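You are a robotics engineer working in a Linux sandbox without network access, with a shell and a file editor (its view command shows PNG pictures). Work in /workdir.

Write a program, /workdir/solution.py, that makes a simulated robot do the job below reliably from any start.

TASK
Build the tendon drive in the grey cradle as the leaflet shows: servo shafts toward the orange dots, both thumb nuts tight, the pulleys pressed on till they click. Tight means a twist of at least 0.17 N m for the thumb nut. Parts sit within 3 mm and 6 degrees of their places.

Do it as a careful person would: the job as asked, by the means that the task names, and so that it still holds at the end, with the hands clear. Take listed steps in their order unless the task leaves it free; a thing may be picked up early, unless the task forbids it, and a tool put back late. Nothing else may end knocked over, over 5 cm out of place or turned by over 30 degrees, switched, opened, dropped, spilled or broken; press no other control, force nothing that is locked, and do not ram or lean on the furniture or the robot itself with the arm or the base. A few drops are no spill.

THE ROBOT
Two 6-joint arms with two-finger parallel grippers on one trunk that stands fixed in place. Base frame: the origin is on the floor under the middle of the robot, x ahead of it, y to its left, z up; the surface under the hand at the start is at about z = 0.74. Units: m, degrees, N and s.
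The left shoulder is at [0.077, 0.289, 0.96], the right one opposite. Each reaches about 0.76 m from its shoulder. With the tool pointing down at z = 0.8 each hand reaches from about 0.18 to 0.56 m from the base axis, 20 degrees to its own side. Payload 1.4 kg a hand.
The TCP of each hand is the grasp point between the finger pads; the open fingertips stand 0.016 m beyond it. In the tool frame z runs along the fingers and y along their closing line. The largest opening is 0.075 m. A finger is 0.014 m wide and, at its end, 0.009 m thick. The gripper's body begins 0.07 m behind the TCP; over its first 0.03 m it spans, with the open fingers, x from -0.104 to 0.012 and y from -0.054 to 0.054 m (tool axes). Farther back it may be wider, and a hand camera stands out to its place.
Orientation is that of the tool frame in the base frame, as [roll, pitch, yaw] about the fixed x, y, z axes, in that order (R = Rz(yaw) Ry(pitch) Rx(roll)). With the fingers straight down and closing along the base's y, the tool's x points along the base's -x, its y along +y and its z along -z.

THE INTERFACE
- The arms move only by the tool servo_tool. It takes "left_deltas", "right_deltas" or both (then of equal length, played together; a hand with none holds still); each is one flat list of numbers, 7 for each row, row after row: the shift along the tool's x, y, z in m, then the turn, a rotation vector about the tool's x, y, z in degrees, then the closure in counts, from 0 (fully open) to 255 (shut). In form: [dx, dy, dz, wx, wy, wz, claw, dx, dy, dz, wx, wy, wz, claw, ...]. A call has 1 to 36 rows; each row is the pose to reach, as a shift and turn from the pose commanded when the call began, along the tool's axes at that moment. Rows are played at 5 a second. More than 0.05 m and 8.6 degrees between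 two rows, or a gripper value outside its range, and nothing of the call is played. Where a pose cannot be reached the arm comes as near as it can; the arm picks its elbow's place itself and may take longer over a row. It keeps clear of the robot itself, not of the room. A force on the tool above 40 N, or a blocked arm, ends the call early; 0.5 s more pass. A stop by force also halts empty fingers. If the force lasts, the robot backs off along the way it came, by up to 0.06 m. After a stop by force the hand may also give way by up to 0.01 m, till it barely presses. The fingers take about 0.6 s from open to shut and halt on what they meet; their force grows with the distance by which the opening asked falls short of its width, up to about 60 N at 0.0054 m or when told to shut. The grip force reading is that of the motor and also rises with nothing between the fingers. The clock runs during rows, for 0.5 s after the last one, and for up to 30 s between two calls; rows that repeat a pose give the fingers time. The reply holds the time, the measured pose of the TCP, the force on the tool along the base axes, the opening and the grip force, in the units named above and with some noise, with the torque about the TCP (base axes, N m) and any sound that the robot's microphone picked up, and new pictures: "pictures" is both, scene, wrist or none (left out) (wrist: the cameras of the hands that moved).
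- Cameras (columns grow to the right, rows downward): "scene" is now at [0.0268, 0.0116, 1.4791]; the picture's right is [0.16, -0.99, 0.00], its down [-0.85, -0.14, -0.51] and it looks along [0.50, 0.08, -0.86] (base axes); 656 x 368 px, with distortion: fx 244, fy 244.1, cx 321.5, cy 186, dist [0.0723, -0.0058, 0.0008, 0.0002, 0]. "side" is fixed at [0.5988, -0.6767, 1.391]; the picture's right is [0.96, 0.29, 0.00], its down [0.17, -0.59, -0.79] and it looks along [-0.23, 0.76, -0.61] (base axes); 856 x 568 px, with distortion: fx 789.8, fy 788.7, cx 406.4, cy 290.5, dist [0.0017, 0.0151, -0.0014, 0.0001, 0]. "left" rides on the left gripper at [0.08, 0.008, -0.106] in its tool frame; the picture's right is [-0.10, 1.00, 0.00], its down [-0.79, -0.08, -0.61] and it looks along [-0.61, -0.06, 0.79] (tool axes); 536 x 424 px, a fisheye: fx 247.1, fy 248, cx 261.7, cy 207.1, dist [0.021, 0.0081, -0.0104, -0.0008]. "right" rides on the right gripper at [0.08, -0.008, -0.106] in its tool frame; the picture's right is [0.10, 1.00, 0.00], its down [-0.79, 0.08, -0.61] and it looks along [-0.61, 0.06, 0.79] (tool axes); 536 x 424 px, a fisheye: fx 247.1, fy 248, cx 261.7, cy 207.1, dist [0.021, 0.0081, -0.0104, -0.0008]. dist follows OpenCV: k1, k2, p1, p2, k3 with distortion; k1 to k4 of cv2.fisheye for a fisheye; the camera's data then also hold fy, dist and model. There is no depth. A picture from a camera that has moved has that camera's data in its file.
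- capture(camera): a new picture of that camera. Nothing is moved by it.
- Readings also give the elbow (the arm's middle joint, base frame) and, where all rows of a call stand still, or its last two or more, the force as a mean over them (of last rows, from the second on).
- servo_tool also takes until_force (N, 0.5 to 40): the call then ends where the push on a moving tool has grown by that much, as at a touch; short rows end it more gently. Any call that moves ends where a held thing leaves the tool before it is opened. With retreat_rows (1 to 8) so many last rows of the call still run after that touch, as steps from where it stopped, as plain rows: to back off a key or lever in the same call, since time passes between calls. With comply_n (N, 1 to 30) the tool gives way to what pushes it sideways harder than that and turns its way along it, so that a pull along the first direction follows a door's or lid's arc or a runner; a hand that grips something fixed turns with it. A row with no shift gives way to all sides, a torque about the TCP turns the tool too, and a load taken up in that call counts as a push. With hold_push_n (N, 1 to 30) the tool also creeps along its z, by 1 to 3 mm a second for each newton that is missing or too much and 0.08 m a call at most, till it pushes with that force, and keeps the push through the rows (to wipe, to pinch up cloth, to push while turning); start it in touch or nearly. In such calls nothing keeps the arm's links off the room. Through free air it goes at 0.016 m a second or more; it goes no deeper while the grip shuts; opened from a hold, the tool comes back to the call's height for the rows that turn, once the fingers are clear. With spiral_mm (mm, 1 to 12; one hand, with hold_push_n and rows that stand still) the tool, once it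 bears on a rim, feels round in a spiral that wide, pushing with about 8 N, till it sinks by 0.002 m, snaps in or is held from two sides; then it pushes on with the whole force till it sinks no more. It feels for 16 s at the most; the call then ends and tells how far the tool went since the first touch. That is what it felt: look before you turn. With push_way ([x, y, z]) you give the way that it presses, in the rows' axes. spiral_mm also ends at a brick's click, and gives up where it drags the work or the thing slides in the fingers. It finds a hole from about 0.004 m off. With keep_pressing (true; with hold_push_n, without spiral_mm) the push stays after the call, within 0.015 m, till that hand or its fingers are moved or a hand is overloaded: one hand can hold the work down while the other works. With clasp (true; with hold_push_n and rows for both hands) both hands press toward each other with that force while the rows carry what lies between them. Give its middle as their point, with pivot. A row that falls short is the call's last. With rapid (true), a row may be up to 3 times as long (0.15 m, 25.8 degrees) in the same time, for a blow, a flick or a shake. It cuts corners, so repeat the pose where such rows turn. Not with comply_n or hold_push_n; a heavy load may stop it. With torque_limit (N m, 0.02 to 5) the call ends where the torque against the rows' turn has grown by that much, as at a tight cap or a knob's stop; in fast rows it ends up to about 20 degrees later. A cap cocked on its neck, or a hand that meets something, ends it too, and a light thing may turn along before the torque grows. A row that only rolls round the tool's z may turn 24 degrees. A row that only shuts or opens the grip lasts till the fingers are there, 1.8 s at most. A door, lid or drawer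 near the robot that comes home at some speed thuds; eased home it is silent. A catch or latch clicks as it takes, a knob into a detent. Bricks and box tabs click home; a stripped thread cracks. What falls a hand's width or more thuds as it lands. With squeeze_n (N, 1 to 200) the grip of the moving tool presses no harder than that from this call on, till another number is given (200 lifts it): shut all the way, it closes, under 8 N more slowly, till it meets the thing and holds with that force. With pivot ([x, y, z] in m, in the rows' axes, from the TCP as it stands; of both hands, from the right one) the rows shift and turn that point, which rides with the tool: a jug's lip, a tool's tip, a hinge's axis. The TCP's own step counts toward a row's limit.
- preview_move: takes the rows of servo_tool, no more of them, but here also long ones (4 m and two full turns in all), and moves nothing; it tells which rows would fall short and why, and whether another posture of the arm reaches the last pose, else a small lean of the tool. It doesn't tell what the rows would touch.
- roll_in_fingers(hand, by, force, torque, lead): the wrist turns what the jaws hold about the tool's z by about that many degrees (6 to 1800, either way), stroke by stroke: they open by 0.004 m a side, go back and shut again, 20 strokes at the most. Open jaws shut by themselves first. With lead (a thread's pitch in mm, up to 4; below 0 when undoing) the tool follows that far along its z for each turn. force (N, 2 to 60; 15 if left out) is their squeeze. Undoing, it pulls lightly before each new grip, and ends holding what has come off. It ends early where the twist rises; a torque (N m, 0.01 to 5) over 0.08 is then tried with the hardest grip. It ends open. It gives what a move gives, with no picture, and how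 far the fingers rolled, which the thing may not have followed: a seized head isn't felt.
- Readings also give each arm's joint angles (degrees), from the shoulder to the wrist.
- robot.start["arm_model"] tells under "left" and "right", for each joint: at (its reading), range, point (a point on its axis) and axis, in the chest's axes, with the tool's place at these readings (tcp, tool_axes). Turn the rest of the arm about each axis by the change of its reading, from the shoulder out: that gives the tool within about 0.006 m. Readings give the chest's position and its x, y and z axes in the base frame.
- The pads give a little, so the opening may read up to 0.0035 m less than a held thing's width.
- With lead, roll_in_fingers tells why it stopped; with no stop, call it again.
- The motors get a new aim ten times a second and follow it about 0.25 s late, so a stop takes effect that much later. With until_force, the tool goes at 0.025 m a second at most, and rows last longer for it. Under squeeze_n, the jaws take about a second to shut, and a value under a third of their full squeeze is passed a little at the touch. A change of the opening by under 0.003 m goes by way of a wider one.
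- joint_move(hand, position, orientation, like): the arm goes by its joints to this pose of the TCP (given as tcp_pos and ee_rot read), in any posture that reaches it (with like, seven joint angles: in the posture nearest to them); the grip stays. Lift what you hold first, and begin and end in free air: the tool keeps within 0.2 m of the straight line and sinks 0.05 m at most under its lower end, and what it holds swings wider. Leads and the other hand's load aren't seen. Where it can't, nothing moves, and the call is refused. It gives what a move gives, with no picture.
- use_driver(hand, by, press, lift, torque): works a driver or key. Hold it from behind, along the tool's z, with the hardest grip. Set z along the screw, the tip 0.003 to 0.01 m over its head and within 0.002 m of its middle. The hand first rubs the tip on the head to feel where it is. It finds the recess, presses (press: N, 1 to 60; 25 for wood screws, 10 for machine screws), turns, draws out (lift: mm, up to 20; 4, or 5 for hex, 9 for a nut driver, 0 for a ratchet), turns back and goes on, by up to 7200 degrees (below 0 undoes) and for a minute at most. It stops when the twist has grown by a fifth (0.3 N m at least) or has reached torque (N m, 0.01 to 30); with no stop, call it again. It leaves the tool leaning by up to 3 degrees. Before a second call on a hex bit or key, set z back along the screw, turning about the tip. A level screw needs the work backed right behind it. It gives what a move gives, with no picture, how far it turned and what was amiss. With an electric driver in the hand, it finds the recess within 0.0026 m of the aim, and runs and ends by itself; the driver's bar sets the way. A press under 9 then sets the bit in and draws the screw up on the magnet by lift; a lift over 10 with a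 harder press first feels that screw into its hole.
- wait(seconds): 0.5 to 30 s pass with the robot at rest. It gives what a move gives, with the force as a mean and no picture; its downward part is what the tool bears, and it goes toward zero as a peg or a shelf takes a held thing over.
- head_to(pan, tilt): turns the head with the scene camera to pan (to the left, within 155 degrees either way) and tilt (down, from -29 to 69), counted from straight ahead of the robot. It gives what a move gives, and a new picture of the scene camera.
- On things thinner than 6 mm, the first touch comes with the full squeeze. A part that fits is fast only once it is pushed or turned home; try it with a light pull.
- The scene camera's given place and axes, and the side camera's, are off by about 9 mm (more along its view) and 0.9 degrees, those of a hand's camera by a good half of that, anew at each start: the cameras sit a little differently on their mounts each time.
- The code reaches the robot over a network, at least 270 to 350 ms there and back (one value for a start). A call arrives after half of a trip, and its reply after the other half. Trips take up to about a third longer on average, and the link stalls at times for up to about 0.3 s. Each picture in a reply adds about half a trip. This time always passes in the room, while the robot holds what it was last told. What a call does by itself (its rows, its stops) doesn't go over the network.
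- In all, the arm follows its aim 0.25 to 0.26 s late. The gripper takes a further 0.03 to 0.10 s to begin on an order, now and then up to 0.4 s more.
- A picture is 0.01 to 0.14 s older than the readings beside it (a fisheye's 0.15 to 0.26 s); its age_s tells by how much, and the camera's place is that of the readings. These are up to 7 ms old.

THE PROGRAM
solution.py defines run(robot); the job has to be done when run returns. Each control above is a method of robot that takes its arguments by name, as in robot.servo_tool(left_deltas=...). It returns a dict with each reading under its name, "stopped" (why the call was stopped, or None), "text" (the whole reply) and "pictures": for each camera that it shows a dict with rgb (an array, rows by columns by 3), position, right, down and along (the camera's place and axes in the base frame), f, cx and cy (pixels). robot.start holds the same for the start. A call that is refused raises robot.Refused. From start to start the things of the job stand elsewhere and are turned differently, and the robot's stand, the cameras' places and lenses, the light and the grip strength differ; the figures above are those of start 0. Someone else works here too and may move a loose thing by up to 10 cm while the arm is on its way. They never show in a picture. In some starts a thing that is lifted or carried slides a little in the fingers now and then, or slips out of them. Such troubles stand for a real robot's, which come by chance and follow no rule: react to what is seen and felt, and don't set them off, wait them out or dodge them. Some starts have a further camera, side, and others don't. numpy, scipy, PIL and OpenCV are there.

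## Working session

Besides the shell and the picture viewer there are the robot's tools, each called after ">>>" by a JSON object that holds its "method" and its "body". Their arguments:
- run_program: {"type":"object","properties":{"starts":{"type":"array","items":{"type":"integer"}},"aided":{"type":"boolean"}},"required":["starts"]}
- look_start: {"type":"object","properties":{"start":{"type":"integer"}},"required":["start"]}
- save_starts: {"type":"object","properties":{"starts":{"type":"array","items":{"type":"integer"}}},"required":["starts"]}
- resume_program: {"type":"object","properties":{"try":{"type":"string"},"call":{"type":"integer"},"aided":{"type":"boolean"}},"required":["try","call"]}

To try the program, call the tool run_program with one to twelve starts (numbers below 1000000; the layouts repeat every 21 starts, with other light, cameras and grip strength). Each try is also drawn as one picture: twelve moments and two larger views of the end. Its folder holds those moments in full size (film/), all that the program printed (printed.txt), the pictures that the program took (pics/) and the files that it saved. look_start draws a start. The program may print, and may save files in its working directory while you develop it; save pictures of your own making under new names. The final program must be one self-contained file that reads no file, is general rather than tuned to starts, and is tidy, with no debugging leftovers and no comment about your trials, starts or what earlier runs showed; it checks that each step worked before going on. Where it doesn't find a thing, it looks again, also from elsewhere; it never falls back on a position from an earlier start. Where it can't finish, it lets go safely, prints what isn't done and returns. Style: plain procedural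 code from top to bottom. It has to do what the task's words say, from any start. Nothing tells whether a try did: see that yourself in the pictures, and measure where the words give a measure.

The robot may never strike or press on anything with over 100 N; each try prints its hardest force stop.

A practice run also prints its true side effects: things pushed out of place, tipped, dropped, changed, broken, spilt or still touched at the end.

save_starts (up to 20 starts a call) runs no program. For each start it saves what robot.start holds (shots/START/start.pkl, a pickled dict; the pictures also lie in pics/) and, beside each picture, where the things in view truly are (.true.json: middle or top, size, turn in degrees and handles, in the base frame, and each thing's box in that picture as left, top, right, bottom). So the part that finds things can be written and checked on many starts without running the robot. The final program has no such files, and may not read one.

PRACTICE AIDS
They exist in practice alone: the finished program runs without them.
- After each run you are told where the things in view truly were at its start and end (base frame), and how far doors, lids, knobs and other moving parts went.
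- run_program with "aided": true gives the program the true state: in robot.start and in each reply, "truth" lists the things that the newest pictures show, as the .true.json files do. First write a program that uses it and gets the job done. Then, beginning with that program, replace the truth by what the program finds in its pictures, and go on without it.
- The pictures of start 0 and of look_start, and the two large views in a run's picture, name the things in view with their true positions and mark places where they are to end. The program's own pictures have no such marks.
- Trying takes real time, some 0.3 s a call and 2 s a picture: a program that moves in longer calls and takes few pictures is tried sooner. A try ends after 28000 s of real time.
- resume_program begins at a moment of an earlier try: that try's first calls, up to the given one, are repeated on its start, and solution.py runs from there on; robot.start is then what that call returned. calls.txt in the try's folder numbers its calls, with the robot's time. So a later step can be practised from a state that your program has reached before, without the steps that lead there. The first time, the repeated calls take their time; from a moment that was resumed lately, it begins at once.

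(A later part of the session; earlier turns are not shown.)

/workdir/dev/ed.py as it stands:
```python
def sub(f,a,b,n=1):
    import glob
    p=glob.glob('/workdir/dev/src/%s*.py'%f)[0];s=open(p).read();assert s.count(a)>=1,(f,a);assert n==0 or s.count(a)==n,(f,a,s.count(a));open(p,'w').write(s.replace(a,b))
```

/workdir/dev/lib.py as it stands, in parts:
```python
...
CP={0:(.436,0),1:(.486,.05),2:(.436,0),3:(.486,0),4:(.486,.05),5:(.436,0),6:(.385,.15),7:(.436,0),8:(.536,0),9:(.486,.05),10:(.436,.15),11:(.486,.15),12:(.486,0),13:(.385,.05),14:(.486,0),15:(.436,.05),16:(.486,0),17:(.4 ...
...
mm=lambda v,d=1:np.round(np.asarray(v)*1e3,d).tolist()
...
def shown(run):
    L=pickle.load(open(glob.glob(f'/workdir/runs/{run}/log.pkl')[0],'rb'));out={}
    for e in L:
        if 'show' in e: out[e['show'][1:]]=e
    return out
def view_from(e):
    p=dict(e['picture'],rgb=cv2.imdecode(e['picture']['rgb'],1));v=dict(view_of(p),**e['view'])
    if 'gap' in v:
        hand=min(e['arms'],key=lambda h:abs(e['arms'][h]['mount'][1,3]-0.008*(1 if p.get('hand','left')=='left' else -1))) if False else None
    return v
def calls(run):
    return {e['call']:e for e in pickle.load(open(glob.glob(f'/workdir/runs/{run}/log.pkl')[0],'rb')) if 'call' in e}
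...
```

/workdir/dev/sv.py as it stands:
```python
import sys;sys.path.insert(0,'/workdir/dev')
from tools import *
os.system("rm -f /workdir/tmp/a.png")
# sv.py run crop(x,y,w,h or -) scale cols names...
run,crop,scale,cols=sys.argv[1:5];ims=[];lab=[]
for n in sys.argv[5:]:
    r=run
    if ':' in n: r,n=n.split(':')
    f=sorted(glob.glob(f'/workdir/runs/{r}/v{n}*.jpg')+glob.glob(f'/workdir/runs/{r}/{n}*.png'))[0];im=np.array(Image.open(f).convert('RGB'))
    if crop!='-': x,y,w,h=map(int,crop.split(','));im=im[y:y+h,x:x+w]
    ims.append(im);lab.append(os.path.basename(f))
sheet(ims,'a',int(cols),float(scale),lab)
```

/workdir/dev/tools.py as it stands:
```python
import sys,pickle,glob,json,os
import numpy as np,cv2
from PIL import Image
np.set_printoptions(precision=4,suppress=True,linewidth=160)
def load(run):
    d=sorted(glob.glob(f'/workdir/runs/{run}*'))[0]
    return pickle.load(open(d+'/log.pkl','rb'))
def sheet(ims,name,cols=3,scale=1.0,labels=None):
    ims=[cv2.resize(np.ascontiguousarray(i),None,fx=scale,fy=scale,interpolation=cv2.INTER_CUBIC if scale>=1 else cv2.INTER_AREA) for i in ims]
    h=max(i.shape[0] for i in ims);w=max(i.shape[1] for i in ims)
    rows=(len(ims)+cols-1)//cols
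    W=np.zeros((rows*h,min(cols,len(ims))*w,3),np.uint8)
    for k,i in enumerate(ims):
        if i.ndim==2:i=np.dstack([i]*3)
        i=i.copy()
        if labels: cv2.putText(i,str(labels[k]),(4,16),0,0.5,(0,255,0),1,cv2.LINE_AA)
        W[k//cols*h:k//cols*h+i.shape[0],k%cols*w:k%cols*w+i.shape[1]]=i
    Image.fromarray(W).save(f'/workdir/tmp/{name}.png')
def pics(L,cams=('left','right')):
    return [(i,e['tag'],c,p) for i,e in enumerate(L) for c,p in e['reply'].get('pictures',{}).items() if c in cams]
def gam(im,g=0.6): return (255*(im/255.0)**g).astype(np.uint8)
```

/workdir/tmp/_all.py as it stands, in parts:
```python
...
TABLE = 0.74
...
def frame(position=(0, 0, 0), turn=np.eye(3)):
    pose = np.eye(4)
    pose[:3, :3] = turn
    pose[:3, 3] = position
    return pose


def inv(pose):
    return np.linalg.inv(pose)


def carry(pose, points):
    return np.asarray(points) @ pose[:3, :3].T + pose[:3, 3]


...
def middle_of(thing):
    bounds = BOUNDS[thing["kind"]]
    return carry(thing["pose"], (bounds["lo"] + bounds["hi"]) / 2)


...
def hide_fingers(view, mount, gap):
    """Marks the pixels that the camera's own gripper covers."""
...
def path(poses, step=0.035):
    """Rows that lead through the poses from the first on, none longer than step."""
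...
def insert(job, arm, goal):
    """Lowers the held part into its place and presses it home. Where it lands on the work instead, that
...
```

>>> {"method": "run_program", "body": {"starts": [126,129,136,145,131,135,139,142,137,141,146,133], "aided": true}}

```text
start 126: the program ran to its end; ended at 1178 s after 354 calls; force stops 0; side effects: none; picture: runs/032_start126/film.png
truly, at the start (base frame, m): servo middle [0.375, 0.267, 0.765], turned 27.0 degrees; servo middle [0.517, -0.002, 0.765], turned -150.0 degrees; servo middle [0.344, -0.042, 0.765], turned -167.0 degrees; clamp plate middle [0.61, 0.054, 0.756], turned -95.0 degrees; thumb nut middle [0.416, -0.233, 0.746], turned -107.0 degrees; thumb nut middle [0.383, -0.167, 0.746], turned -78.0 degrees; tendon pulley middle [0.487, -0.118, 0.747], turned 179.0 degrees; tendon pulley middle [0.591, -0.109, 0.747], turned -72.0 degrees; tendon pulley middle [0.664, -0.086, 0.747], turned -58.0 degrees; plate rest middle [0.61, 0.054, 0.747], turned -95.0 degrees
truly, at the end (base frame, m): servo middle [0.436, 0.0, 0.771], turned 90.0 degrees; servo middle [0.436, -0.038, 0.771], turned -90.0 degrees; servo middle [0.436, 0.038, 0.771], turned -90.0 degrees; clamp plate middle [0.489, -0.046, 0.754], turned -95.0 degrees; thumb nut middle [0.416, -0.233, 0.746], turned -107.0 degrees; thumb nut middle [0.383, -0.167, 0.746], turned -78.0 degrees; tendon pulley middle [0.572, -0.132, 0.747], turned -151.0 degrees; tendon pulley middle [0.595, -0.11, 0.747], turned -76.0 degrees; tendon pulley middle [0.664, -0.086, 0.747], turned -58.0 degrees
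forced drop
the fingers missed the plate
forced drop
forced drop
the plate is out of the hands' reach
the plate is out of the hands' reach
Not done: 1 x plate, 2 x nut, 3 x pulley
calls 354 sim 1177.4 real 2083 cpu 454

start 129: the program ran to its end; ended at 1468 s after 512 calls; force stops 0; side effects: none; picture: runs/032_start129/film.png
truly, at the start (base frame, m): servo middle [0.388, -0.043, 0.765], turned 63.0 degrees; servo middle [0.469, 0.207, 0.765], turned 120.0 degrees; servo middle [0.393, 0.048, 0.765], turned 85.0 degrees; clamp plate middle [0.584, -0.053, 0.756], turned -103.0 degrees; thumb nut middle [0.676, -0.105, 0.746], turned -77.0 degrees; thumb nut middle [0.695, -0.004, 0.746], turned -34.0 degrees; tendon pulley middle [0.468, -0.169, 0.747], turned 13.0 degrees; tendon pulley middle [0.702, -0.167, 0.747], turned 69.0 degrees; tendon pulley middle [0.569, 0.125, 0.747], turned 1.0 degrees; plate rest middle [0.584, -0.053, 0.747], turned -103.0 degrees
truly, at the end (base frame, m): servo middle [0.486, -0.038, 0.771], turned -90.0 degrees; servo middle [0.486, 0.0, 0.771], turned 89.0 degrees; servo middle [0.486, 0.038, 0.771], turned -90.0 degrees; clamp plate middle [0.417, -0.01, 0.746], turned 91.0 degrees; thumb nut middle [0.676, -0.105, 0.746], turned -77.0 degrees; thumb nut middle [0.695, -0.004, 0.746], turned -34.0 degrees; tendon pulley middle [0.469, -0.17, 0.747], turned 15.0 degrees; tendon pulley middle [0.702, -0.167, 0.747], turned 69.0 degrees; tendon pulley middle [0.569, 0.125, 0.747], turned 1.0 degrees
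the part is out of this grasp's reach
forced drop
forced drop
forced drop
forced drop
the plate is not where it was
forced drop
the fingers missed the plate
the fingers missed the plate
Not done: 1 x plate, 2 x nut, 3 x pulley
calls 512 sim 1467.5 real 2382 cpu 465

start 136: the program ran to its end; ended at 742 s after 268 calls; force stops 0; side effects: none; picture: runs/032_start136/film.png
truly, at the start (base frame, m): servo middle [0.46, 0.329, 0.765], turned -139.0 degrees; servo middle [0.357, 0.152, 0.765], turned -27.0 degrees; servo middle [0.309, 0.193, 0.765], turned 177.0 degrees; clamp plate middle [0.548, 0.145, 0.756], turned -105.0 degrees; thumb nut middle [0.502, -0.007, 0.746], turned 112.0 degrees; thumb nut middle [0.385, -0.078, 0.746], turned -138.0 degrees; tendon pulley middle [0.406, -0.135, 0.747], turned 80.0 degrees; tendon pulley middle [0.374, 0.245, 0.747], turned -167.0 degrees; tendon pulley middle [0.342, 0.032, 0.747], turned 4.0 degrees; folded orange t-shirt middle [0.466, -0.387, 0.792], turned -90.0 degrees; folded orange t-shirt middle [0.466, -0.392, 0.771], turned -89.0 degrees; folded orange t-shirt middle [0.466, -0.387, 0.75], turned -91.0 degrees; plate rest middle [0.548, 0.145, 0.747], turned -105.0 degrees
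truly, at the end (base frame, m): servo middle [0.436, 0.188, 0.771], turned -90.0 degrees; servo middle [0.436, 0.112, 0.771], turned -90.0 degrees; servo middle [0.436, 0.15, 0.771], turned 90.0 degrees; clamp plate middle [0.412, 0.381, 0.743], turned -72.0 degrees; thumb nut middle [0.502, -0.007, 0.746], turned 112.0 degrees; thumb nut middle [0.385, -0.078, 0.746], turned -138.0 degrees; tendon pulley middle [0.406, -0.135, 0.747], turned 80.0 degrees; tendon pulley middle [0.374, 0.245, 0.747], turned -167.0 degrees; tendon pulley middle [0.34, 0.032, 0.747], turned 4.0 degrees; folded orange t-shirt middle [0.466, -0.387, 0.792], turned -90.0 degrees; folded orange t-shirt middle [0.466, -0.392, 0.771], turned -89.0 degrees; folded orange t-shirt middle [0.466, -0.387, 0.75], turned -91.0 degrees
the servo is not where it was
forced drop
the left arm did not get there: stopped in row 5 (left hand): the held thing left the tool; the commanded pose is now the measured one
the plate has slipped out of the fingers
forced drop
the left arm did not get there: stopped in row 8 (left hand): the held thing left the tool; the commanded pose is now the measured one
the plate has slipped out of the fingers
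the left arm did not get there: stopped in row 5 (left hand): the held thing left the tool; the commanded pose is now the measured one
the plate has slipped out of the fingers
Not done: 1 x plate, 2 x nut, 3 x pulley
calls 268 sim 741.9 real 1468 cpu 239

start 145: the program ran to its end; ended at 1282 s after 448 calls; force stops 0; side effects: none; picture: runs/032_start145/film.png
truly, at the start (base frame, m): servo middle [0.507, 0.191, 0.765], turned 44.0 degrees; servo middle [0.338, 0.239, 0.765], turned -28.0 degrees; servo middle [0.484, 0.259, 0.765], turned -110.0 degrees; clamp plate middle [0.502, -0.072, 0.756], turned -88.0 degrees; thumb nut middle [0.336, -0.089, 0.746], turned 32.0 degrees; thumb nut middle [0.49, 0.111, 0.746], turned -60.0 degrees; tendon pulley middle [0.308, 0.169, 0.747], turned 9.0 degrees; tendon pulley middle [0.403, -0.145, 0.747], turned -13.0 degrees; tendon pulley middle [0.276, 0.044, 0.747], turned 111.0 degrees; folded orange t-shirt middle [0.416, -0.487, 0.792], turned -90.0 degrees; folded orange t-shirt middle [0.417, -0.492, 0.771], turned -89.0 degrees; folded orange t-shirt middle [0.416, -0.486, 0.75], turned -91.0 degrees; plate rest middle [0.502, -0.072, 0.747], turned -88.0 degrees
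truly, at the end (base frame, m): servo middle [0.386, 0.05, 0.771], turned 90.0 degrees; servo middle [0.386, 0.088, 0.771], turned -90.0 degrees; servo middle [0.386, 0.012, 0.771], turned -90.0 degrees; clamp plate middle [0.386, 0.05, 0.785], turned 90.0 degrees; thumb nut middle [0.336, -0.089, 0.746], turned 32.0 degrees; thumb nut middle [0.49, 0.111, 0.746], turned -60.0 degrees; tendon pulley middle [0.258, 0.162, 0.747], turned 13.0 degrees; tendon pulley middle [0.403, -0.145, 0.747], turned -13.0 degrees; tendon pulley middle [0.276, 0.044, 0.747], turned 111.0 degrees; plate rest middle [0.502, -0.072, 0.747], turned -88.0 degrees; leaflet middle [0.798, 0.054, 0.873], turned -93.0 degrees; folded orange t-shirt middle [0.416, -0.487, 0.792], turned -90.0 degrees; folded orange t-shirt middle [0.417, -0.492, 0.771], turned -89.0 degrees
forced drop
forced drop
forced drop
forced drop
the left arm did not get there: stopped in row 5 (left hand): the held thing left the tool; the commanded pose is now the measured one
the plate has slipped out of the fingers
forced drop
Not done: 2 x nut, 3 x pulley
calls 448 sim 1281.5 real 2270 cpu 429

start 131: the program ran to its end; ended at 1037 s after 367 calls; force stops 0; side effects: none; picture: runs/032_start131/film.png
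truly, at the start (base frame, m): servo middle [0.457, 0.302, 0.765], turned 28.0 degrees; servo middle [0.536, 0.24, 0.765], turned 73.0 degrees; servo middle [0.496, 0.152, 0.765], turned 101.0 degrees; clamp plate middle [0.576, -0.049, 0.756], turned -57.0 degrees; thumb nut middle [0.362, -0.018, 0.746], turned 147.0 degrees; thumb nut middle [0.382, -0.171, 0.746], turned -100.0 degrees; tendon pulley middle [0.336, 0.093, 0.747], turned 36.0 degrees; tendon pulley middle [0.514, -0.185, 0.747], turned 33.0 degrees; tendon pulley middle [0.605, -0.221, 0.747], turned 69.0 degrees; plate rest middle [0.576, -0.049, 0.747], turned -57.0 degrees
truly, at the end (base frame, m): servo middle [0.436, 0.038, 0.771], turned -90.0 degrees; servo middle [0.436, -0.038, 0.771], turned -90.0 degrees; servo middle [0.436, 0.0, 0.771], turned 90.0 degrees; clamp plate middle [0.441, -0.008, 0.798], turned 109.0 degrees; thumb nut middle [0.357, -0.021, 0.746], turned 157.0 degrees; thumb nut middle [0.382, -0.171, 0.746], turned -100.0 degrees; tendon pulley middle [0.349, 0.102, 0.747], turned 27.0 degrees; tendon pulley middle [0.514, -0.185, 0.747], turned 33.0 degrees; tendon pulley middle [0.605, -0.221, 0.747], turned 69.0 degrees
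forced drop
forced drop
forced drop
the plate is not where it was
the plate is not where it was
Not done: 1 x plate, 2 x nut, 3 x pulley
calls 367 sim 1036.5 real 1793 cpu 323

start 135: the program ran to its end; ended at 312 s after 83 calls; force stops 0; side effects: wh servo1 on the floor; picture: runs/032_start135/film.png
truly, at the start (base frame, m): servo middle [0.686, 0.289, 0.765], turned 113.0 degrees; servo middle [0.435, 0.229, 0.765], turned -120.0 degrees; servo middle [0.443, 0.343, 0.765], turned -39.0 degrees; clamp plate middle [0.619, 0.15, 0.756], turned -93.0 degrees; thumb nut middle [0.442, -0.204, 0.746], turned -34.0 degrees; thumb nut middle [0.505, -0.099, 0.746], turned 146.0 degrees; tendon pulley middle [0.44, -0.149, 0.747], turned -59.0 degrees; tendon pulley middle [0.407, 0.098, 0.747], turned -95.0 degrees; tendon pulley middle [0.718, 0.069, 0.747], turned -173.0 degrees; plate rest middle [0.619, 0.15, 0.747], turned -93.0 degrees
truly, at the end (base frame, m): servo middle [0.686, 0.289, 0.765], turned 113.0 degrees; servo middle [0.294, 0.185, 0.01], turned -122.0 degrees; servo middle [0.443, 0.343, 0.765], turned -39.0 degrees; clamp plate middle [0.619, 0.15, 0.756], turned -93.0 degrees; thumb nut middle [0.442, -0.204, 0.746], turned -34.0 degrees; thumb nut middle [0.505, -0.099, 0.746], turned 146.0 degrees; tendon pulley middle [0.44, -0.149, 0.747], turned -59.0 degrees; tendon pulley middle [0.407, 0.098, 0.747], turned -95.0 degrees; tendon pulley middle [0.718, 0.069, 0.747], turned -173.0 degrees
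forced drop
the servo is not where it was
the servo is not where it was
Not done: 3 x servo, 1 x plate, 2 x nut, 3 x pulley
calls 83 sim 312.0 real 834 cpu 129

start 139: the program ran to its end; ended at 516 s after 183 calls; force stops 0; side effects: none; picture: runs/032_start139/film.png
truly, at the start (base frame, m): servo middle [0.572, 0.128, 0.765], turned 153.0 degrees; servo middle [0.492, 0.204, 0.765], turned -37.0 degrees; servo middle [0.29, 0.012, 0.765], turned 103.0 degrees; clamp plate middle [0.501, 0.052, 0.756], turned -88.0 degrees; thumb nut middle [0.286, -0.176, 0.746], turned -29.0 degrees; thumb nut middle [0.335, -0.148, 0.746], turned -166.0 degrees; tendon pulley middle [0.415, -0.208, 0.747], turned -69.0 degrees; tendon pulley middle [0.325, 0.179, 0.747], turned 150.0 degrees; tendon pulley middle [0.369, -0.099, 0.747], turned -3.0 degrees; plate rest middle [0.501, 0.052, 0.747], turned -88.0 degrees; folded orange t-shirt middle [0.416, -0.487, 0.792], turned -90.0 degrees; folded orange t-shirt middle [0.416, -0.492, 0.771], turned -89.0 degrees; folded orange t-shirt middle [0.416, -0.487, 0.75], turned -91.0 degrees
truly, at the end (base frame, m): servo middle [0.572, 0.128, 0.765], turned 153.0 degrees; servo middle [0.386, 0.088, 0.771], turned -90.0 degrees; servo middle [0.473, 0.015, 0.756], turned -166.0 degrees; clamp plate middle [0.513, 0.051, 0.756], turned -82.0 degrees; thumb nut middle [0.286, -0.176, 0.746], turned -29.0 degrees; thumb nut middle [0.335, -0.148, 0.746], turned -166.0 degrees; tendon pulley middle [0.415, -0.208, 0.747], turned -69.0 degrees; tendon pulley middle [0.325, 0.179, 0.747], turned 150.0 degrees; tendon pulley middle [0.369, -0.099, 0.747], turned -3.0 degrees; folded orange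 t-shirt middle [0.416, -0.487, 0.792], turned -90.0 degrees; folded orange t-shirt middle [0.416, -0.492, 0.771], turned -89.0 degrees
forced drop
forced drop
the servo is not where it was
the servo is not where it was
Not done: 2 x servo, 1 x plate, 2 x nut, 3 x pulley
calls 183 sim 516.0 real 1074 cpu 147

start 142: the program ran to its end; ended at 360 s after 89 calls; force stops 0; side effects: none; picture: runs/032_start142/film.png
truly, at the start (base frame, m): servo middle [0.487, 0.162, 0.765], turned 69.0 degrees; servo middle [0.662, 0.173, 0.765], turned -173.0 degrees; servo middle [0.555, 0.225, 0.765], turned -12.0 degrees; clamp plate middle [0.62, -0.091, 0.756], turned -90.0 degrees; thumb nut middle [0.697, -0.008, 0.746], turned 20.0 degrees; thumb nut middle [0.405, -0.101, 0.746], turned 53.0 degrees; tendon pulley middle [0.516, -0.313, 0.747], turned -51.0 degrees; tendon pulley middle [0.395, -0.198, 0.747], turned 40.0 degrees; tendon pulley middle [0.387, 0.002, 0.747], turned 172.0 degrees
truly, at the end (base frame, m): servo middle [0.465, 0.046, 0.789], turned 73.0 degrees; servo middle [0.662, 0.173, 0.765], turned -173.0 degrees; servo middle [0.555, 0.225, 0.765], turned -12.0 degrees; clamp plate middle [0.62, -0.091, 0.756], turned -90.0 degrees; thumb nut middle [0.697, -0.008, 0.746], turned 20.0 degrees; thumb nut middle [0.405, -0.101, 0.746], turned 53.0 degrees; tendon pulley middle [0.516, -0.313, 0.747], turned -51.0 degrees; tendon pulley middle [0.395, -0.198, 0.747], turned 40.0 degrees; tendon pulley middle [0.387, 0.002, 0.747], turned 172.0 degrees
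forced drop
the servo is not where it was
the servo is not where it was
Not done: 3 x servo, 1 x plate, 2 x nut, 3 x pulley
calls 89 sim 359.8 real 1017 cpu 163

start 137: the program ran to its end; ended at 771 s after 215 calls; force stops 0; side effects: none; picture: runs/032_start137/film.png
truly, at the start (base frame, m): servo middle [0.763, 0.372, 0.765], turned -54.0 degrees; servo middle [0.458, 0.41, 0.765], turned 86.0 degrees; servo middle [0.665, 0.336, 0.765], turned -126.0 degrees; clamp plate middle [0.625, 0.127, 0.756], turned -83.0 degrees; thumb nut middle [0.406, 0.247, 0.746], turned -172.0 degrees; thumb nut middle [0.553, 0.113, 0.746], turned 86.0 degrees; tendon pulley middle [0.379, 0.115, 0.747], turned 112.0 degrees; tendon pulley middle [0.521, 0.302, 0.747], turned 124.0 degrees; tendon pulley middle [0.488, -0.048, 0.747], turned -75.0 degrees; plate rest middle [0.625, 0.127, 0.747], turned -83.0 degrees
truly, at the end (base frame, m): servo middle [0.763, 0.372, 0.765], turned -54.0 degrees; servo middle [0.484, 0.208, 0.774], turned 66.0 degrees; servo middle [0.665, 0.336, 0.765], turned -126.0 degrees; clamp plate middle [0.625, 0.127, 0.756], turned -83.0 degrees; thumb nut middle [0.406, 0.247, 0.746], turned -172.0 degrees; thumb nut middle [0.553, 0.113, 0.746], turned 86.0 degrees; tendon pulley middle [0.379, 0.115, 0.747], turned 112.0 degrees; tendon pulley middle [0.521, 0.302, 0.747], turned 124.0 degrees; tendon pulley middle [0.488, -0.048, 0.747], turned -75.0 degrees; folded orange t-shirt middle [0.516, -0.387, 0.792], turned -90.0 degrees
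forced drop
the servo is not where it was
forced drop
the servo is out of the hands' reach
the servo is not where it was
Not done: 3 x servo, 1 x plate, 2 x nut, 3 x pulley
calls 215 sim 770.4 real 1674 cpu 336

start 141: the program ran to its end; ended at 1320 s after 512 calls; force stops 0; side effects: none; picture: runs/032_start141/film.png
truly, at the start (base frame, m): servo middle [0.333, 0.161, 0.765], turned -169.0 degrees; servo middle [0.508, 0.256, 0.765], turned 58.0 degrees; servo middle [0.35, 0.312, 0.765], turned -156.0 degrees; clamp plate middle [0.575, 0.0, 0.756], turned -89.0 degrees; thumb nut middle [0.52, 0.153, 0.746], turned -7.0 degrees; thumb nut middle [0.441, 0.197, 0.746], turned 149.0 degrees; tendon pulley middle [0.364, -0.111, 0.747], turned -64.0 degrees; tendon pulley middle [0.402, -0.252, 0.747], turned -78.0 degrees; tendon pulley middle [0.48, -0.119, 0.747], turned -133.0 degrees; plate rest middle [0.575, 0.0, 0.747], turned -89.0 degrees
truly, at the end (base frame, m): servo middle [0.436, 0.089, 0.771], turned -90.0 degrees; servo middle [0.436, 0.05, 0.771], turned 90.0 degrees; servo middle [0.436, 0.012, 0.771], turned -90.0 degrees; clamp plate middle [0.436, 0.051, 0.785], turned -90.0 degrees; thumb nut middle [0.436, -0.035, 0.794], turned 84.0 degrees; thumb nut middle [0.426, 0.001, 0.794], turned 174.0 degrees; tendon pulley middle [0.364, -0.111, 0.747], turned -64.0 degrees; tendon pulley middle [0.402, -0.252, 0.747], turned -78.0 degrees; tendon pulley middle [0.48, -0.119, 0.747], turned -133.0 degrees; folded orange t-shirt middle [0.466, -0.487, 0.792], turned -90.0 degrees
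the left arm did not get there: stopped in row 5 (left hand): the held thing left the tool; the commanded pose is now the measured one
forced drop
forced drop
the nut is not where it was
the right arm did not get there: stopped in row 5 (right hand): the held thing left the tool; the commanded pose is now the measured one
forced drop
the nut is not where it was
the nut is not where it was
Not done: 1 x nut, 3 x pulley
calls 512 sim 1319.4 real 2296 cpu 416

start 146: the program ran to its end; ended at 759 s after 289 calls; force stops 0; side effects: wh nut1 on the floor; picture: runs/032_start146/film.png
truly, at the start (base frame, m): servo middle [0.595, 0.304, 0.765], turned -9.0 degrees; servo middle [0.443, 0.345, 0.765], turned 63.0 degrees; servo middle [0.478, 0.275, 0.765], turned 41.0 degrees; clamp plate middle [0.59, 0.105, 0.756], turned -77.0 degrees; thumb nut middle [0.61, -0.126, 0.746], turned -169.0 degrees; thumb nut middle [0.556, -0.155, 0.746], turned -131.0 degrees; tendon pulley middle [0.342, 0.046, 0.747], turned 35.0 degrees; tendon pulley middle [0.388, -0.051, 0.747], turned 15.0 degrees; tendon pulley middle [0.332, 0.187, 0.747], turned -92.0 degrees; plate rest middle [0.59, 0.105, 0.747], turned -77.0 degrees
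truly, at the end (base frame, m): servo middle [0.436, 0.062, 0.771], turned -90.0 degrees; servo middle [0.436, 0.1, 0.771], turned 90.0 degrees; servo middle [0.436, 0.138, 0.771], turned -90.0 degrees; clamp plate middle [0.435, 0.1, 0.785], turned -90.0 degrees; thumb nut middle [0.425, 0.027, 0.794], turned -56.0 degrees; thumb nut middle [0.859, 0.53, 0.012], turned 10.0 degrees; tendon pulley middle [0.322, 0.048, 0.747], turned 27.0 degrees; tendon pulley middle [0.388, -0.051, 0.747], turned 15.0 degrees; tendon pulley middle [0.332, 0.187, 0.747], turned -92.0 degrees; folded orange t-shirt middle [0.466, -0.437, 0.792], turned -90.0 degrees; folded orange t-shirt middle [0.467, -0.442, 0.771], turned -89.0 degrees
forced drop
forced drop
the nut is not where it was
the nut is not where it was
Not done: 2 x nut, 3 x pulley
calls 289 sim 758.7 real 1374 cpu 196

start 133: the program ran to its end; ended at 836 s after 314 calls; force stops 0; side effects: none; picture: runs/032_start133/film.png
truly, at the start (base frame, m): servo middle [0.332, -0.008, 0.765], turned -157.0 degrees; servo middle [0.502, 0.229, 0.765], turned 70.0 degrees; servo middle [0.637, 0.238, 0.765], turned -57.0 degrees; clamp plate middle [0.542, 0.094, 0.756], turned -72.0 degrees; thumb nut middle [0.558, -0.039, 0.746], turned 88.0 degrees; thumb nut middle [0.662, -0.011, 0.746], turned -4.0 degrees; tendon pulley middle [0.61, -0.222, 0.747], turned 61.0 degrees; tendon pulley middle [0.457, -0.239, 0.747], turned 163.0 degrees; tendon pulley middle [0.455, -0.152, 0.747], turned 171.0 degrees; folded orange t-shirt middle [0.466, -0.537, 0.792], turned -90.0 degrees; folded orange t-shirt middle [0.467, -0.542, 0.771], turned -89.0 degrees; folded orange t-shirt middle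 [0.466, -0.536, 0.75], turned -91.0 degrees; plate rest middle [0.542, 0.094, 0.747], turned -72.0 degrees
truly, at the end (base frame, m): servo middle [0.436, -0.038, 0.771], turned -90.0 degrees; servo middle [0.436, 0.001, 0.771], turned 90.0 degrees; servo middle [0.436, 0.039, 0.771], turned -90.0 degrees; clamp plate middle [0.435, 0.0, 0.785], turned -90.0 degrees; thumb nut middle [0.55, -0.137, 0.746], turned 79.0 degrees; thumb nut middle [0.662, -0.011, 0.746], turned -4.0 degrees; tendon pulley middle [0.61, -0.222, 0.747], turned 61.0 degrees; tendon pulley middle [0.457, -0.239, 0.747], turned 163.0 degrees; tendon pulley middle [0.455, -0.152, 0.747], turned 171.0 degrees
the right arm did not get there: stopped in row 5 (right hand): the held thing left the tool; the commanded pose is now the measured one
the nut is not where it was
the right arm did not get there: stopped in row 1 (right hand): the held thing left the tool; the commanded pose is now the measured one
Not done: 2 x nut, 3 x pulley
calls 314 sim 835.8 real 1532 cpu 225
```

```bash
cd /workdir; for s in 126 129 136 145 131 135 139 142 137 141 146 133; do echo == $s; grep "FORCED\|TRUE\|SETBACK" runs/032_start$s/notes.txt | grep -v "forced drop" | cut -c1-150; done
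```

```text
== 126
159 423s FORCED plate [-31. -70.]
161 427s TRUE [([-58.0, -50.0, 6.0], -90.0, 10)]
187 511s SETBACK the fingers missed the plate
249 717s FORCED plate [-37. -75.]
252 727s TRUE [([-48.0, -86.0, 8.0], -57.0, 5)]
317 948s FORCED plate [ 21. -34.]
319 953s TRUE [([53.0, -46.0, 14.0], -95.0, 32)]
337 1046s SETBACK the plate is out of the hands' reach
349 1146s SETBACK the plate is out of the hands' reach
== 129
149 397s SETBACK the part is out of this grasp's reach
222 576s FORCED plate [-1. 52.]
224 581s TRUE [([-39.0, 79.0, 31.0], -154.0, 26)]
255 680s FORCED plate [-10. -71.]
257 685s TRUE [([-70.0, -67.0, 6.0], -77.0, 9)]
316 860s FORCED plate [  5. -37.]
318 865s TRUE [([-64.0, -49.0, 6.0], -84.0, 7)]
377 1014s FORCED plate [ 24. -68.]
379 1019s TRUE [([78.0, -50.0, 12.0], -115.0, 168)]
422 1154s SETBACK the plate is not where it was
451 1214s FORCED plate [-23.  -9.]
453 1220s TRUE [([-58.0, -8.0, 7.0], 91.0, 170)]
480 1337s SETBACK the fingers missed the plate
507 1458s SETBACK the fingers missed the plate
== 136
84 226s SETBACK the servo is not where it was
133 342s FORCED plate [ 21. -79.]
135 348s TRUE [([84.0, -121.0, 16.0], -129.0, 179)]
163 445s SETBACK the left arm did not get there: stopped in row 5 (left hand): the held thing left the tool; the commanded pose is now the measured on
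164 446s SETBACK the plate has slipped out of the fingers
185 531s FORCED plate [-38. -75.]
187 537s TRUE [([-74.0, -74.0, 11.0], 107.0, 10)]
241 683s SETBACK the left arm did not get there: stopped in row 8 (left hand): the held thing left the tool; the commanded pose is now the measured on
242 685s SETBACK the plate has slipped out of the fingers
262 731s SETBACK the left arm did not get there: stopped in row 5 (left hand): the held thing left the tool; the commanded pose is now the measured on
263 732s SETBACK the plate has slipped out of the fingers
== 145
125 310s FORCED plate [  8. -54.]
127 314s TRUE [([55.0, -70.0, 8.0], -108.0, 6)]
187 502s FORCED plate [ 8. 50.]
189 506s TRUE [([69.0, 44.0, 6.0], -90.0, 8)]
245 664s FORCED plate [36. 59.]
247 670s TRUE [([62.0, 56.0, 7.0], -79.0, 6)]
304 849s FORCED plate [-32.  68.]
306 854s TRUE [([-77.0, 113.0, 16.0], -119.0, 180)]
327 906s SETBACK the left arm did not get there: stopped in row 5 (left hand): the held thing left the tool; the commanded pose is now the measured on
328 908s SETBACK the plate has slipped out of the fingers
381 1051s FORCED plate [-25.  42.]
383 1054s TRUE [([-62.0, 31.0, 6.0], 95.0, 173)]
== 131
173 411s FORCED plate [ 31. -41.]
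175 416s TRUE [([74.0, -39.0, 12.0], -80.0, 166)]
268 704s FORCED plate [-38.  32.]
270 708s TRUE [([-99.0, 8.0, 12.0], 99.0, 156)]
330 870s FORCED plate [ 4. -8.]
332 874s TRUE [([5.0, -8.0, 58.0], 109.0, 180)]
347 945s SETBACK the plate is not where it was
362 1024s SETBACK the plate is not where it was
== 135
37 119s FORCED servo [-41. -30.]
39 124s TRUE [([200.0, 239.0, 25.0], 113.0, 0), ([-192.0, 135.0, -730.0], -122.0, 90), ([-43.0, 293.0, 25.0], -39.0, 0)]
58 204s SETBACK the servo is not where it was
77 298s SETBACK the servo is not where it was
== 139
38 124s FORCED servo [ 8. 80.]
40 127s TRUE [([187.0, 78.0, 25.0], 153.0, 0), ([108.0, 156.0, 25.0], -39.0, 0), ([46.0, 134.0, 10.0], -108.0, 90)]
121 345s FORCED servo [30.  5.]
123 348s TRUE [([187.0, 78.0, 25.0], 153.0, 0), ([110.0, 155.0, 25.0], -35.0, 0), ([88.0, -35.0, 16.0], -166.0, 74)]
169 464s SETBACK the servo is not where it was
177 495s SETBACK the servo is not where it was
== 142
38 120s FORCED servo [-21.  49.]
40 123s TRUE [([-21.0, 46.0, 49.0], 73.0, 0), ([176.0, 173.0, 25.0], -173.0, 0), ([69.0, 225.0, 25.0], -12.0, 0)]
70 279s SETBACK the servo is not where it was
84 343s SETBACK the servo is not where it was
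== 137
43 129s FORCED servo [-13. -77.]
45 133s TRUE [([277.0, 222.0, 25.0], -54.0, 0), ([-85.0, -65.0, 10.0], 71.0, 90), ([179.0, 186.0, 25.0], -126.0, 0)]
69 269s SETBACK the servo is not where it was
177 601s FORCED servo [-3. 28.]
179 604s TRUE [([277.0, 222.0, 25.0], -54.0, 0), ([-2.0, 58.0, 34.0], 66.0, 90), ([179.0, 186.0, 25.0], -126.0, 0)]
197 677s SETBACK the servo is out of the hands' reach
210 754s SETBACK the servo is not where it was
== 141
159 414s SETBACK the left arm did not get there: stopped in row 5 (left hand): the held thing left the tool; the commanded pose is now the measured on
185 468s FORCED nut [25. 27.]
187 474s TRUE [([84.0, 103.0, 6.0], -7.0, 0), ([99.0, -9.0, 6.0], 125.0, 0)]
216 540s FORCED nut [26. 77.]
218 546s TRUE [([63.0, 70.0, 6.0], -145.0, 180), ([99.0, -9.0, 6.0], 125.0, 0)]
233 616s SETBACK the nut is not where it was
457 1133s SETBACK the right arm did not get there: stopped in row 5 (right hand): the held thing left the tool; the commanded pose is now the measured
482 1186s FORCED nut [ -6. -46.]
484 1193s TRUE [([0.0, -85.0, 54.0], 84.0, 0), ([-10.0, -49.0, 54.0], 174.0, 0)]
497 1254s SETBACK the nut is not where it was
507 1309s SETBACK the nut is not where it was
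== 146
187 455s FORCED nut [ -5. -80.]
189 461s TRUE [([174.0, -226.0, 6.0], -169.0, 0), ([423.0, 430.0, -728.0], 10.0, 90)]
223 545s FORCED nut [-12. -69.]
225 551s TRUE [([-11.0, -73.0, 54.0], -56.0, 0), ([423.0, 430.0, -728.0], 10.0, 90)]
241 596s SETBACK the nut is not where it was
284 748s SETBACK the nut is not where it was
== 133
40 127s SETBACK the right arm did not get there: stopped in row 5 (right hand): the held thing left the tool; the commanded pose is now the measured o
288 778s SETBACK the nut is not where it was
309 825s SETBACK the right arm did not get there: stopped in row 1 (right hand): the held thing left the tool; the commanded pose is now the measured 
```

```bash
cd /workdir && python3 dev/sv.py 032_start126 180,0,720,520 0.62 4 319 032_start129:224 032_start129:379 032_start129:453 032_start131:332 032_start131:270 032_start139:123 032_start142:040 032_start137:179 032_start141:484 032_start146:225 032_start136:135
```

```text
(no output)
```

View /workdir/tmp/a.png

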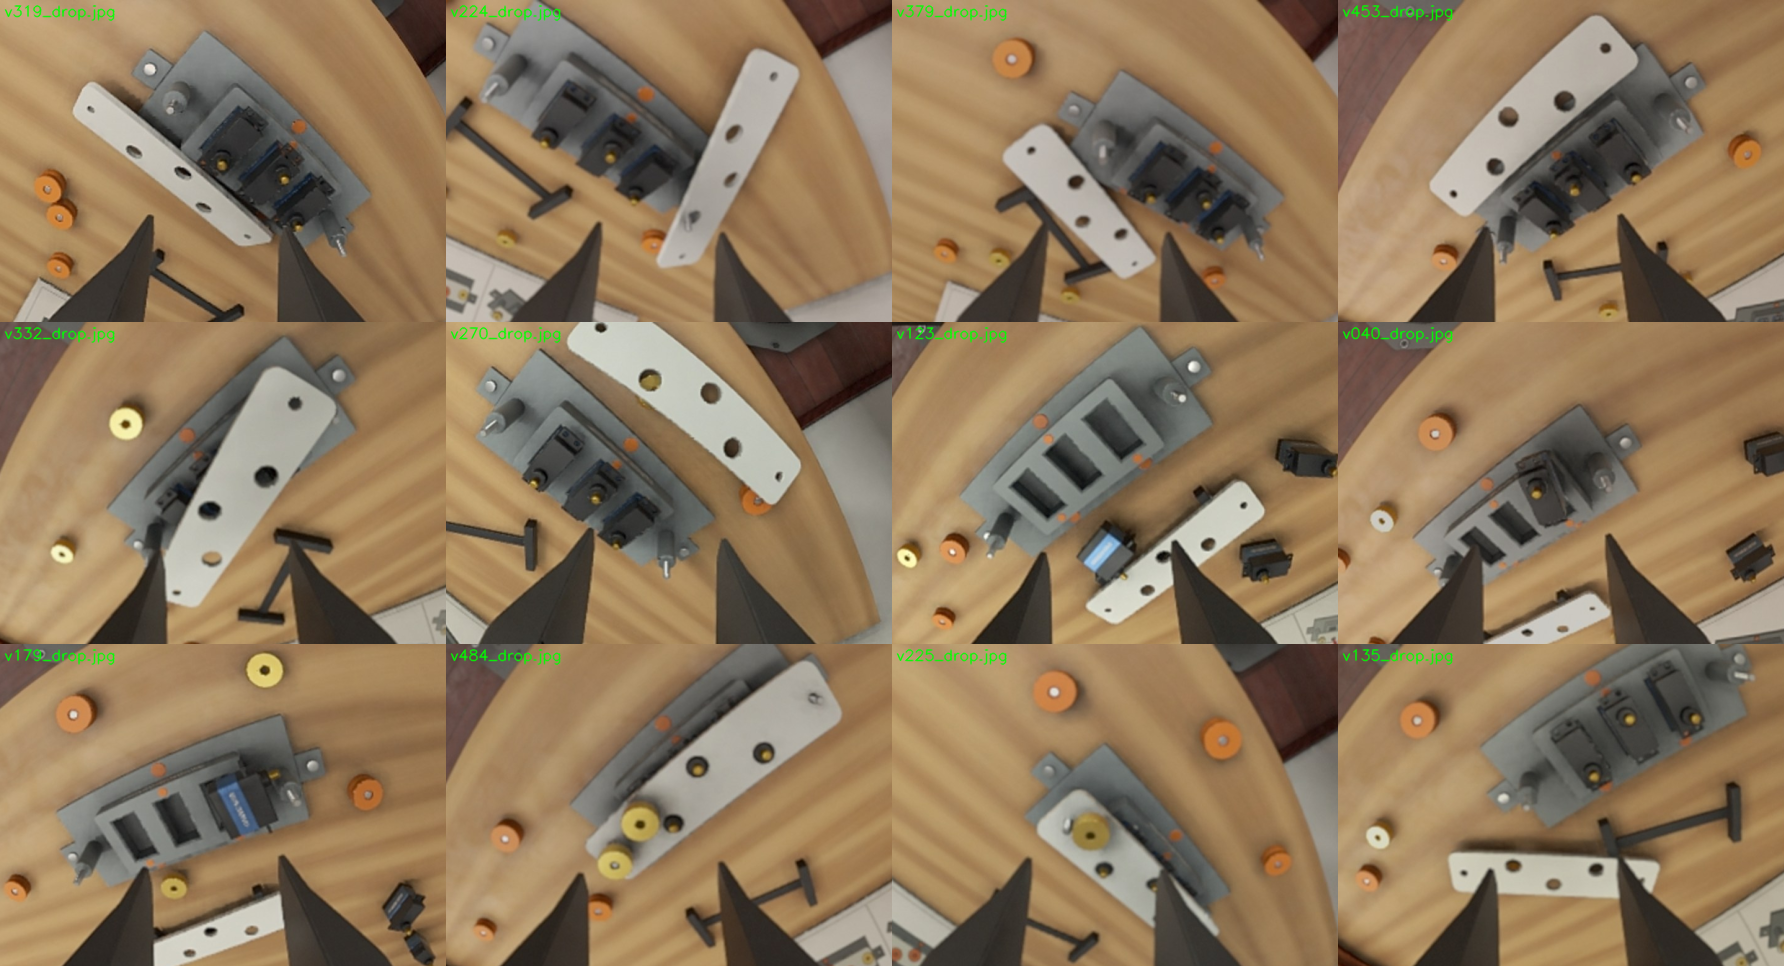

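```bash
cd /workdir && python3 tmp/t57.py | grep ^032 | cut -c1-200; grep -B12 "fingers missed" runs/032_start126/notes.txt | cut -c1-200; sed -n '/FORCED plate \[-23/,$p' runs/032_start129/notes.txt | grep -v "CHECKPOINT\|work" | cut -c1-200
```

```text
032_start133 servo tilt 5 dt 2.6 moved [-1.0, -3.0, 51.0] to cradle [-102.0, -4.0] (36.0, [300.0, 7.0, 750.0], 90)
032_start133 nut tilt -0 dt 3.2 moved [-0.0, 0.0, 52.0] to cradle [109.0, -108.0] (29.0, [550.0, -137.0, 746.0], 0)
032_start136 plate tilt 20/-20/r-8/s0 dt 2.1 moved [0.0, 2.0, 52.0] to cradle [96.0, -104.0] (22.0, [518.0, 30.0, 756.0], 179)
032_start136 plate tilt -0/-20/r0/s0 dt 4.2 moved [59.0, -125.0, 82.0] to cradle [1.0, 140.0] (97.0, [412.0, 384.0, 743.0], 0)
032_start136 plate tilt -0/-20/r0/s0 dt 2.5 moved [-1.0, 1.0, 52.0] to cradle [-21.0, 218.0] (14.0, [412.0, 381.0, 743.0], 0)
032_start141 nut tilt -0 dt 2.6 moved [-1.0, -1.0, 52.0] to cradle [3.0, 145.0] (13.0, [427.0, 200.0, 746.0], 0)
032_start141 nut tilt 30 dt 2.5 moved [1.0, -0.0, 55.0] to cradle [98.0, -11.0] (11.0, [523.0, 38.0, 746.0], 0)
032_start145 plate tilt 10/-20/r0/s0 dt 2.6 moved [-1.0, 1.0, 53.0] to cradle [-71.0, 128.0] (19.0, [332.0, 173.0, 746.0], 171)
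171 452s CHECKPOINT plate
172 454s survey [('re', 614.0, 50.0, 0), ('pl', 380.0, -49.0, 0.91), ('pu', 489.0, -115.0, 0.7), ('pu', 593.0, -107.0, 0.69), ('nu', 421.0, -227.0, 0.95), ('nu', 388.0, -163.0, 0.91)]
172 454s MOVE plate [380. -49.] 0 right tilt 10/-40/r0/s0 width 46.8 -> 0 [439.  -1.] 0 cost 10.8
175 468s     lies [0.35, 0.96, 0.96] False
175 468s   inspect 0.96 [  1.1  -0.4 -12.7] 9 (0, 0, 0)
175 468s MOVE plate [381. -49.] -1 right tilt -9/-30/r-9/s0 width 46.8 -> None [ 448. -312.] -120 cost 1014.7
177 495s   sight 0.92 [0.3 0.3 0. ] ERR [-0.1  1.4 -1.7] true [-58.  -50.    3.5] tilt 10
178 497s     settled 1 [-0.6 -0.  -0.4] 0.14
180 501s     table 8.6 [-3.0, -1.3, 7.4]
182 503s   sight 0.48 0.38 [ 0.9  0.2 -0. ] [ 0.4  0.2 -0.2] ERR [ 0.2  1.1 -1.9] true [-58.  -50.    3.5] tilt 10
186 509s     settled 4 [0.1 0.2 4.5] 0.54
187 511s   gripped 35.2 46.8 0.0 [ 1.  -0.4  5.7]
187 511s SETBACK the fingers missed the plate
451 1214s FORCED plate [-23.  -9.]
453 1220s TRUE [([-58.0, -8.0, 7.0], 91.0, 170)]
458 1234s SETBACK forced drop
464 1246s survey [('re', 589.0, -48.0, 0), ('pl', 426.0, -7.0, 0.97), ('pu', 477.0, -170.0, 0.82), ('pu', 574.0, 131.0, 0.77), ('nu', 683.0, -103.0, 0.96), ('nu', 701.0, -0.0, 0.91)]
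464 1246s MOVE plate [426.  -7.] 2 left tilt 10/84/r0/s0 width 46.8 -> None [448. 264.] 180 cost 21.1
466 1272s     lies [0.45, 0.94, 0.94] False
466 1272s   inspect 0.94 [  4.9  -0.9 -11.6] 7 (0, 0, 0)
466 1272s MOVE plate [431.  -8.] 2 right tilt -2/-84/r-7/s0 width 46.8 -> None [ 512. -312.] -60 cost 22.8
470 1302s     lies [0.92, 0.96, 0.96] False
470 1302s   inspect 0.92 [0.3 1.3 0.8] 0 (0, 0, 0)
470 1302s MOVE plate [432.  -7.] 2 right tilt -2/-84/r-7/s0 width 46.8 -> None [ 544. -248.] 0 cost 23.0
472 1324s   sight 0.89 [ 1.4 -2.6  0. ] ERR [ 1.2 -3.  -0.8] true [-58.   -8.    4.5] tilt 170
474 1327s     settled 2 [ 0.5  0.1 -1.4] 0.1
476 1331s     table 4.7 [-1.9, -0.9, 6.3]
478 1334s   sight 0.48 0.64 [-0.8  3.  -0.1] [-0.4  0.6 -0.2] ERR [ 1.  -6.1 -1. ] true [-58.   -8.    4.5] tilt 170
479 1336s     settled 1 [0.3 0.9 0.1] 0.36
480 1337s   gripped 30.3 46.8 0.0 [-0.4  0.9  0.1]
480 1337s SETBACK the fingers missed the plate
486 1348s survey [('re', 589.0, -48.0, 0), ('pl', 424.0, -9.0, 0.98), ('pu', 573.0, 131.0, 0.77), ('pu', 477.0, -168.0, 0.66), ('pu', 716.0, -166.0, 0.56), ('nu', 683.0, -103.0, 0.96), ('nu', 702.0, 0
486 1348s MOVE plate [424.  -9.] 5 left tilt 10/84/r0/s0 width 46.8 -> None [416. 264.] 180 cost 19.8
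488 1377s     lies [0.6, 0.93, 0.93] False
488 1377s   inspect 0.93 [  4.9  -0.8 -11.1] 6 (0, 0, 0)
488 1377s MOVE plate [430. -10.] 4 right tilt 38/-84/r-5/s0 width 46.8 -> None [416. 264.] 0 cost 22.4
492 1409s     lies [0.92, 0.97, 0.97] False
492 1409s   inspect 0.97 [ 0.2  1.6 -0.3] 2 (0, 0, 0)
492 1409s MOVE plate [430.  -8.] 5 left tilt -0/84/r5/s0 width 46.8 -> None [448. 264.] 120 cost 1019.6
496 1441s   sight 0.81 [-0.3 -2.2 -0. ] ERR [-0.5 -1.8 -1.4] true [-60.  -10.    4.5] tilt 172
498 1445s     settled 2 [-0.9  0.4 -0.6] 0.16
500 1448s     table 6.3 [2.7, -2.4, 5.6]
502 1451s   sight 0.42 0.47 [ 2.  -0.9 -0. ] [ 1.3 -0.8 -0.3] ERR [-0.2  3.3 -1.7] true [-60.  -10.    4.5] tilt 172
506 1456s     settled 4 [-1.  -0.5  0.2] 0.15
507 1458s   gripped 36.4 46.8 0.0 [-1.   0.1  0.2]
507 1458s SETBACK the fingers missed the plate
```

```bash
cd /workdir && cat > tmp/e4.py <<'EOF'
import sys;sys.path.insert(0,'/workdir/dev')
from ed import sub
sub('4','''def reliefs_of(ground, things):
    """Maps of the height of all that stands on the table, a pixel to a mm, first a little too low, then widened by each margin."""
''','''def relief_of(ground, things):
    """A map of the height of all that stands on the table, a pixel to a mm."""
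''')
sub('4','''points[:, 2].max() - TABLE + 0.002)
    reliefs = [heights - 0.004]
''','''points[:, 2].max() - TABLE)
    return heights


def reliefs_of(ground, things):
    """That map a little too low, and then a little too high and widened by each of the margins."""
    heights = relief_of(ground, things)
    reliefs, heights = [heights - 0.003], np.where(heights > 0.001, heights + 0.002, heights)
''')
EOF
python3 tmp/e4.py; cat > tmp/t60.py <<'EOF'
import sys;sys.path.insert(0,'/workdir/dev');sys.path.insert(0,'/workdir/tmp')
from lib import *
import re
def cases(runs=None):
    for f in sorted(glob.glob('/workdir/runs/032_*/notes.txt')):
        run=f.split('/')[3];L=open(f).read().split('\n')
        if runs and not any(run.endswith(r) for r in runs): continue
        S=None
        for i,l in enumerate(L):
            if 'FORCED' in l:
                S=S or shown(run);C=calls(run)
                n=int(l.split()[0]);kind=l.split()[3]
                names=[k for k in S if k.endswith('_drop') and int(k[:3])>n][:3]
                job,_=pickle.load(open(f'/workdir/runs/{run}/state{names[0][:3]}.pkl','rb'))
                start=int(run.split('start')[1]);cr=job['built'][0]['pose']
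                T=cr@inv(frame([*CP[start%21],0.74]))
                tr=[(carry(T,t['centre']),t['tilt']) for t in C[int(names[0][:3])]['reply']['truth'] if kind in t['name'] and 'rest' not in t['name']]
                known=[middle_of(t) for t in job['built']+job['loose'] if t['kind']==kind]
                tr=[t for t in tr if all(np.linalg.norm((t[0]-k)[:2])>0.02 for k in known)]
                if not tr or min(t[0][2] for t in tr)<0.7 and len(tr)==1: continue
                true=min(tr,key=lambda t:np.linalg.norm(t[0]-job['drops'][kind][:3,3]))
                views=[]
                for k in names:
                    e=S[k];c=C[int(k[:3])];hand='left' if 'left_deltas' in c['words'] else 'right'
                    v=view_from(e);hide_fingers(v,e['arms'][hand]['mount'],v['gap']);views.append(v)
                yield run,n,kind,job,true,views
if __name__=='__main__':
    out=list(cases());pickle.dump([(r,n,k,j,t,[dict(v,rgb=v['rgb'].astype(np.float16)) for v in vs]) for r,n,k,j,t,vs in out],open('/tmp/cases.pkl','wb'))
    for r,n,k,j,t,vs in out: print(r,n,k,mm(carry(inv(j['built'][0]['pose']),t[0]),0),t[1])
EOF
python3 tmp/t60.py
```

```text
032_start126 159 plate [-58.0, -50.0, 6.0] 10
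032_start126 249 plate [-48.0, -86.0, 8.0] 5
032_start126 317 plate [53.0, -46.0, 14.0] 32
032_start129 222 plate [-39.0, 79.0, 31.0] 26
032_start129 255 plate [-70.0, -67.0, 6.0] 9
032_start129 316 plate [-64.0, -49.0, 6.0] 7
032_start129 377 plate [78.0, -50.0, 12.0] 168
032_start129 451 plate [-58.0, -8.0, 7.0] 170
032_start131 173 plate [74.0, -39.0, 12.0] 166
032_start131 268 plate [-99.0, 8.0, 12.0] 156
032_start131 330 plate [5.0, -8.0, 58.0] 180
032_start136 133 plate [84.0, -121.0, 16.0] 179
032_start136 185 plate [-74.0, -74.0, 11.0] 10
032_start137 43 servo [-85.0, -65.0, 10.0] 90
032_start137 177 servo [-2.0, 58.0, 34.0] 90
032_start139 38 servo [46.0, 134.0, 10.0] 90
032_start139 121 servo [88.0, -35.0, 16.0] 74
032_start141 185 nut [99.0, -9.0, 6.0] 0
032_start141 216 nut [63.0, 70.0, 6.0] 180
032_start141 482 nut [-10.0, -49.0, 54.0] 0
032_start142 38 servo [-21.0, 46.0, 49.0] 0
032_start145 125 plate [55.0, -70.0, 8.0] 6
032_start145 187 plate [69.0, 44.0, 6.0] 8
032_start145 245 plate [62.0, 56.0, 7.0] 6
032_start145 304 plate [-77.0, 113.0, 16.0] 180
032_start145 381 plate [-62.0, 31.0, 6.0] 173
032_start146 223 nut [-11.0, -73.0, 54.0] 0
```

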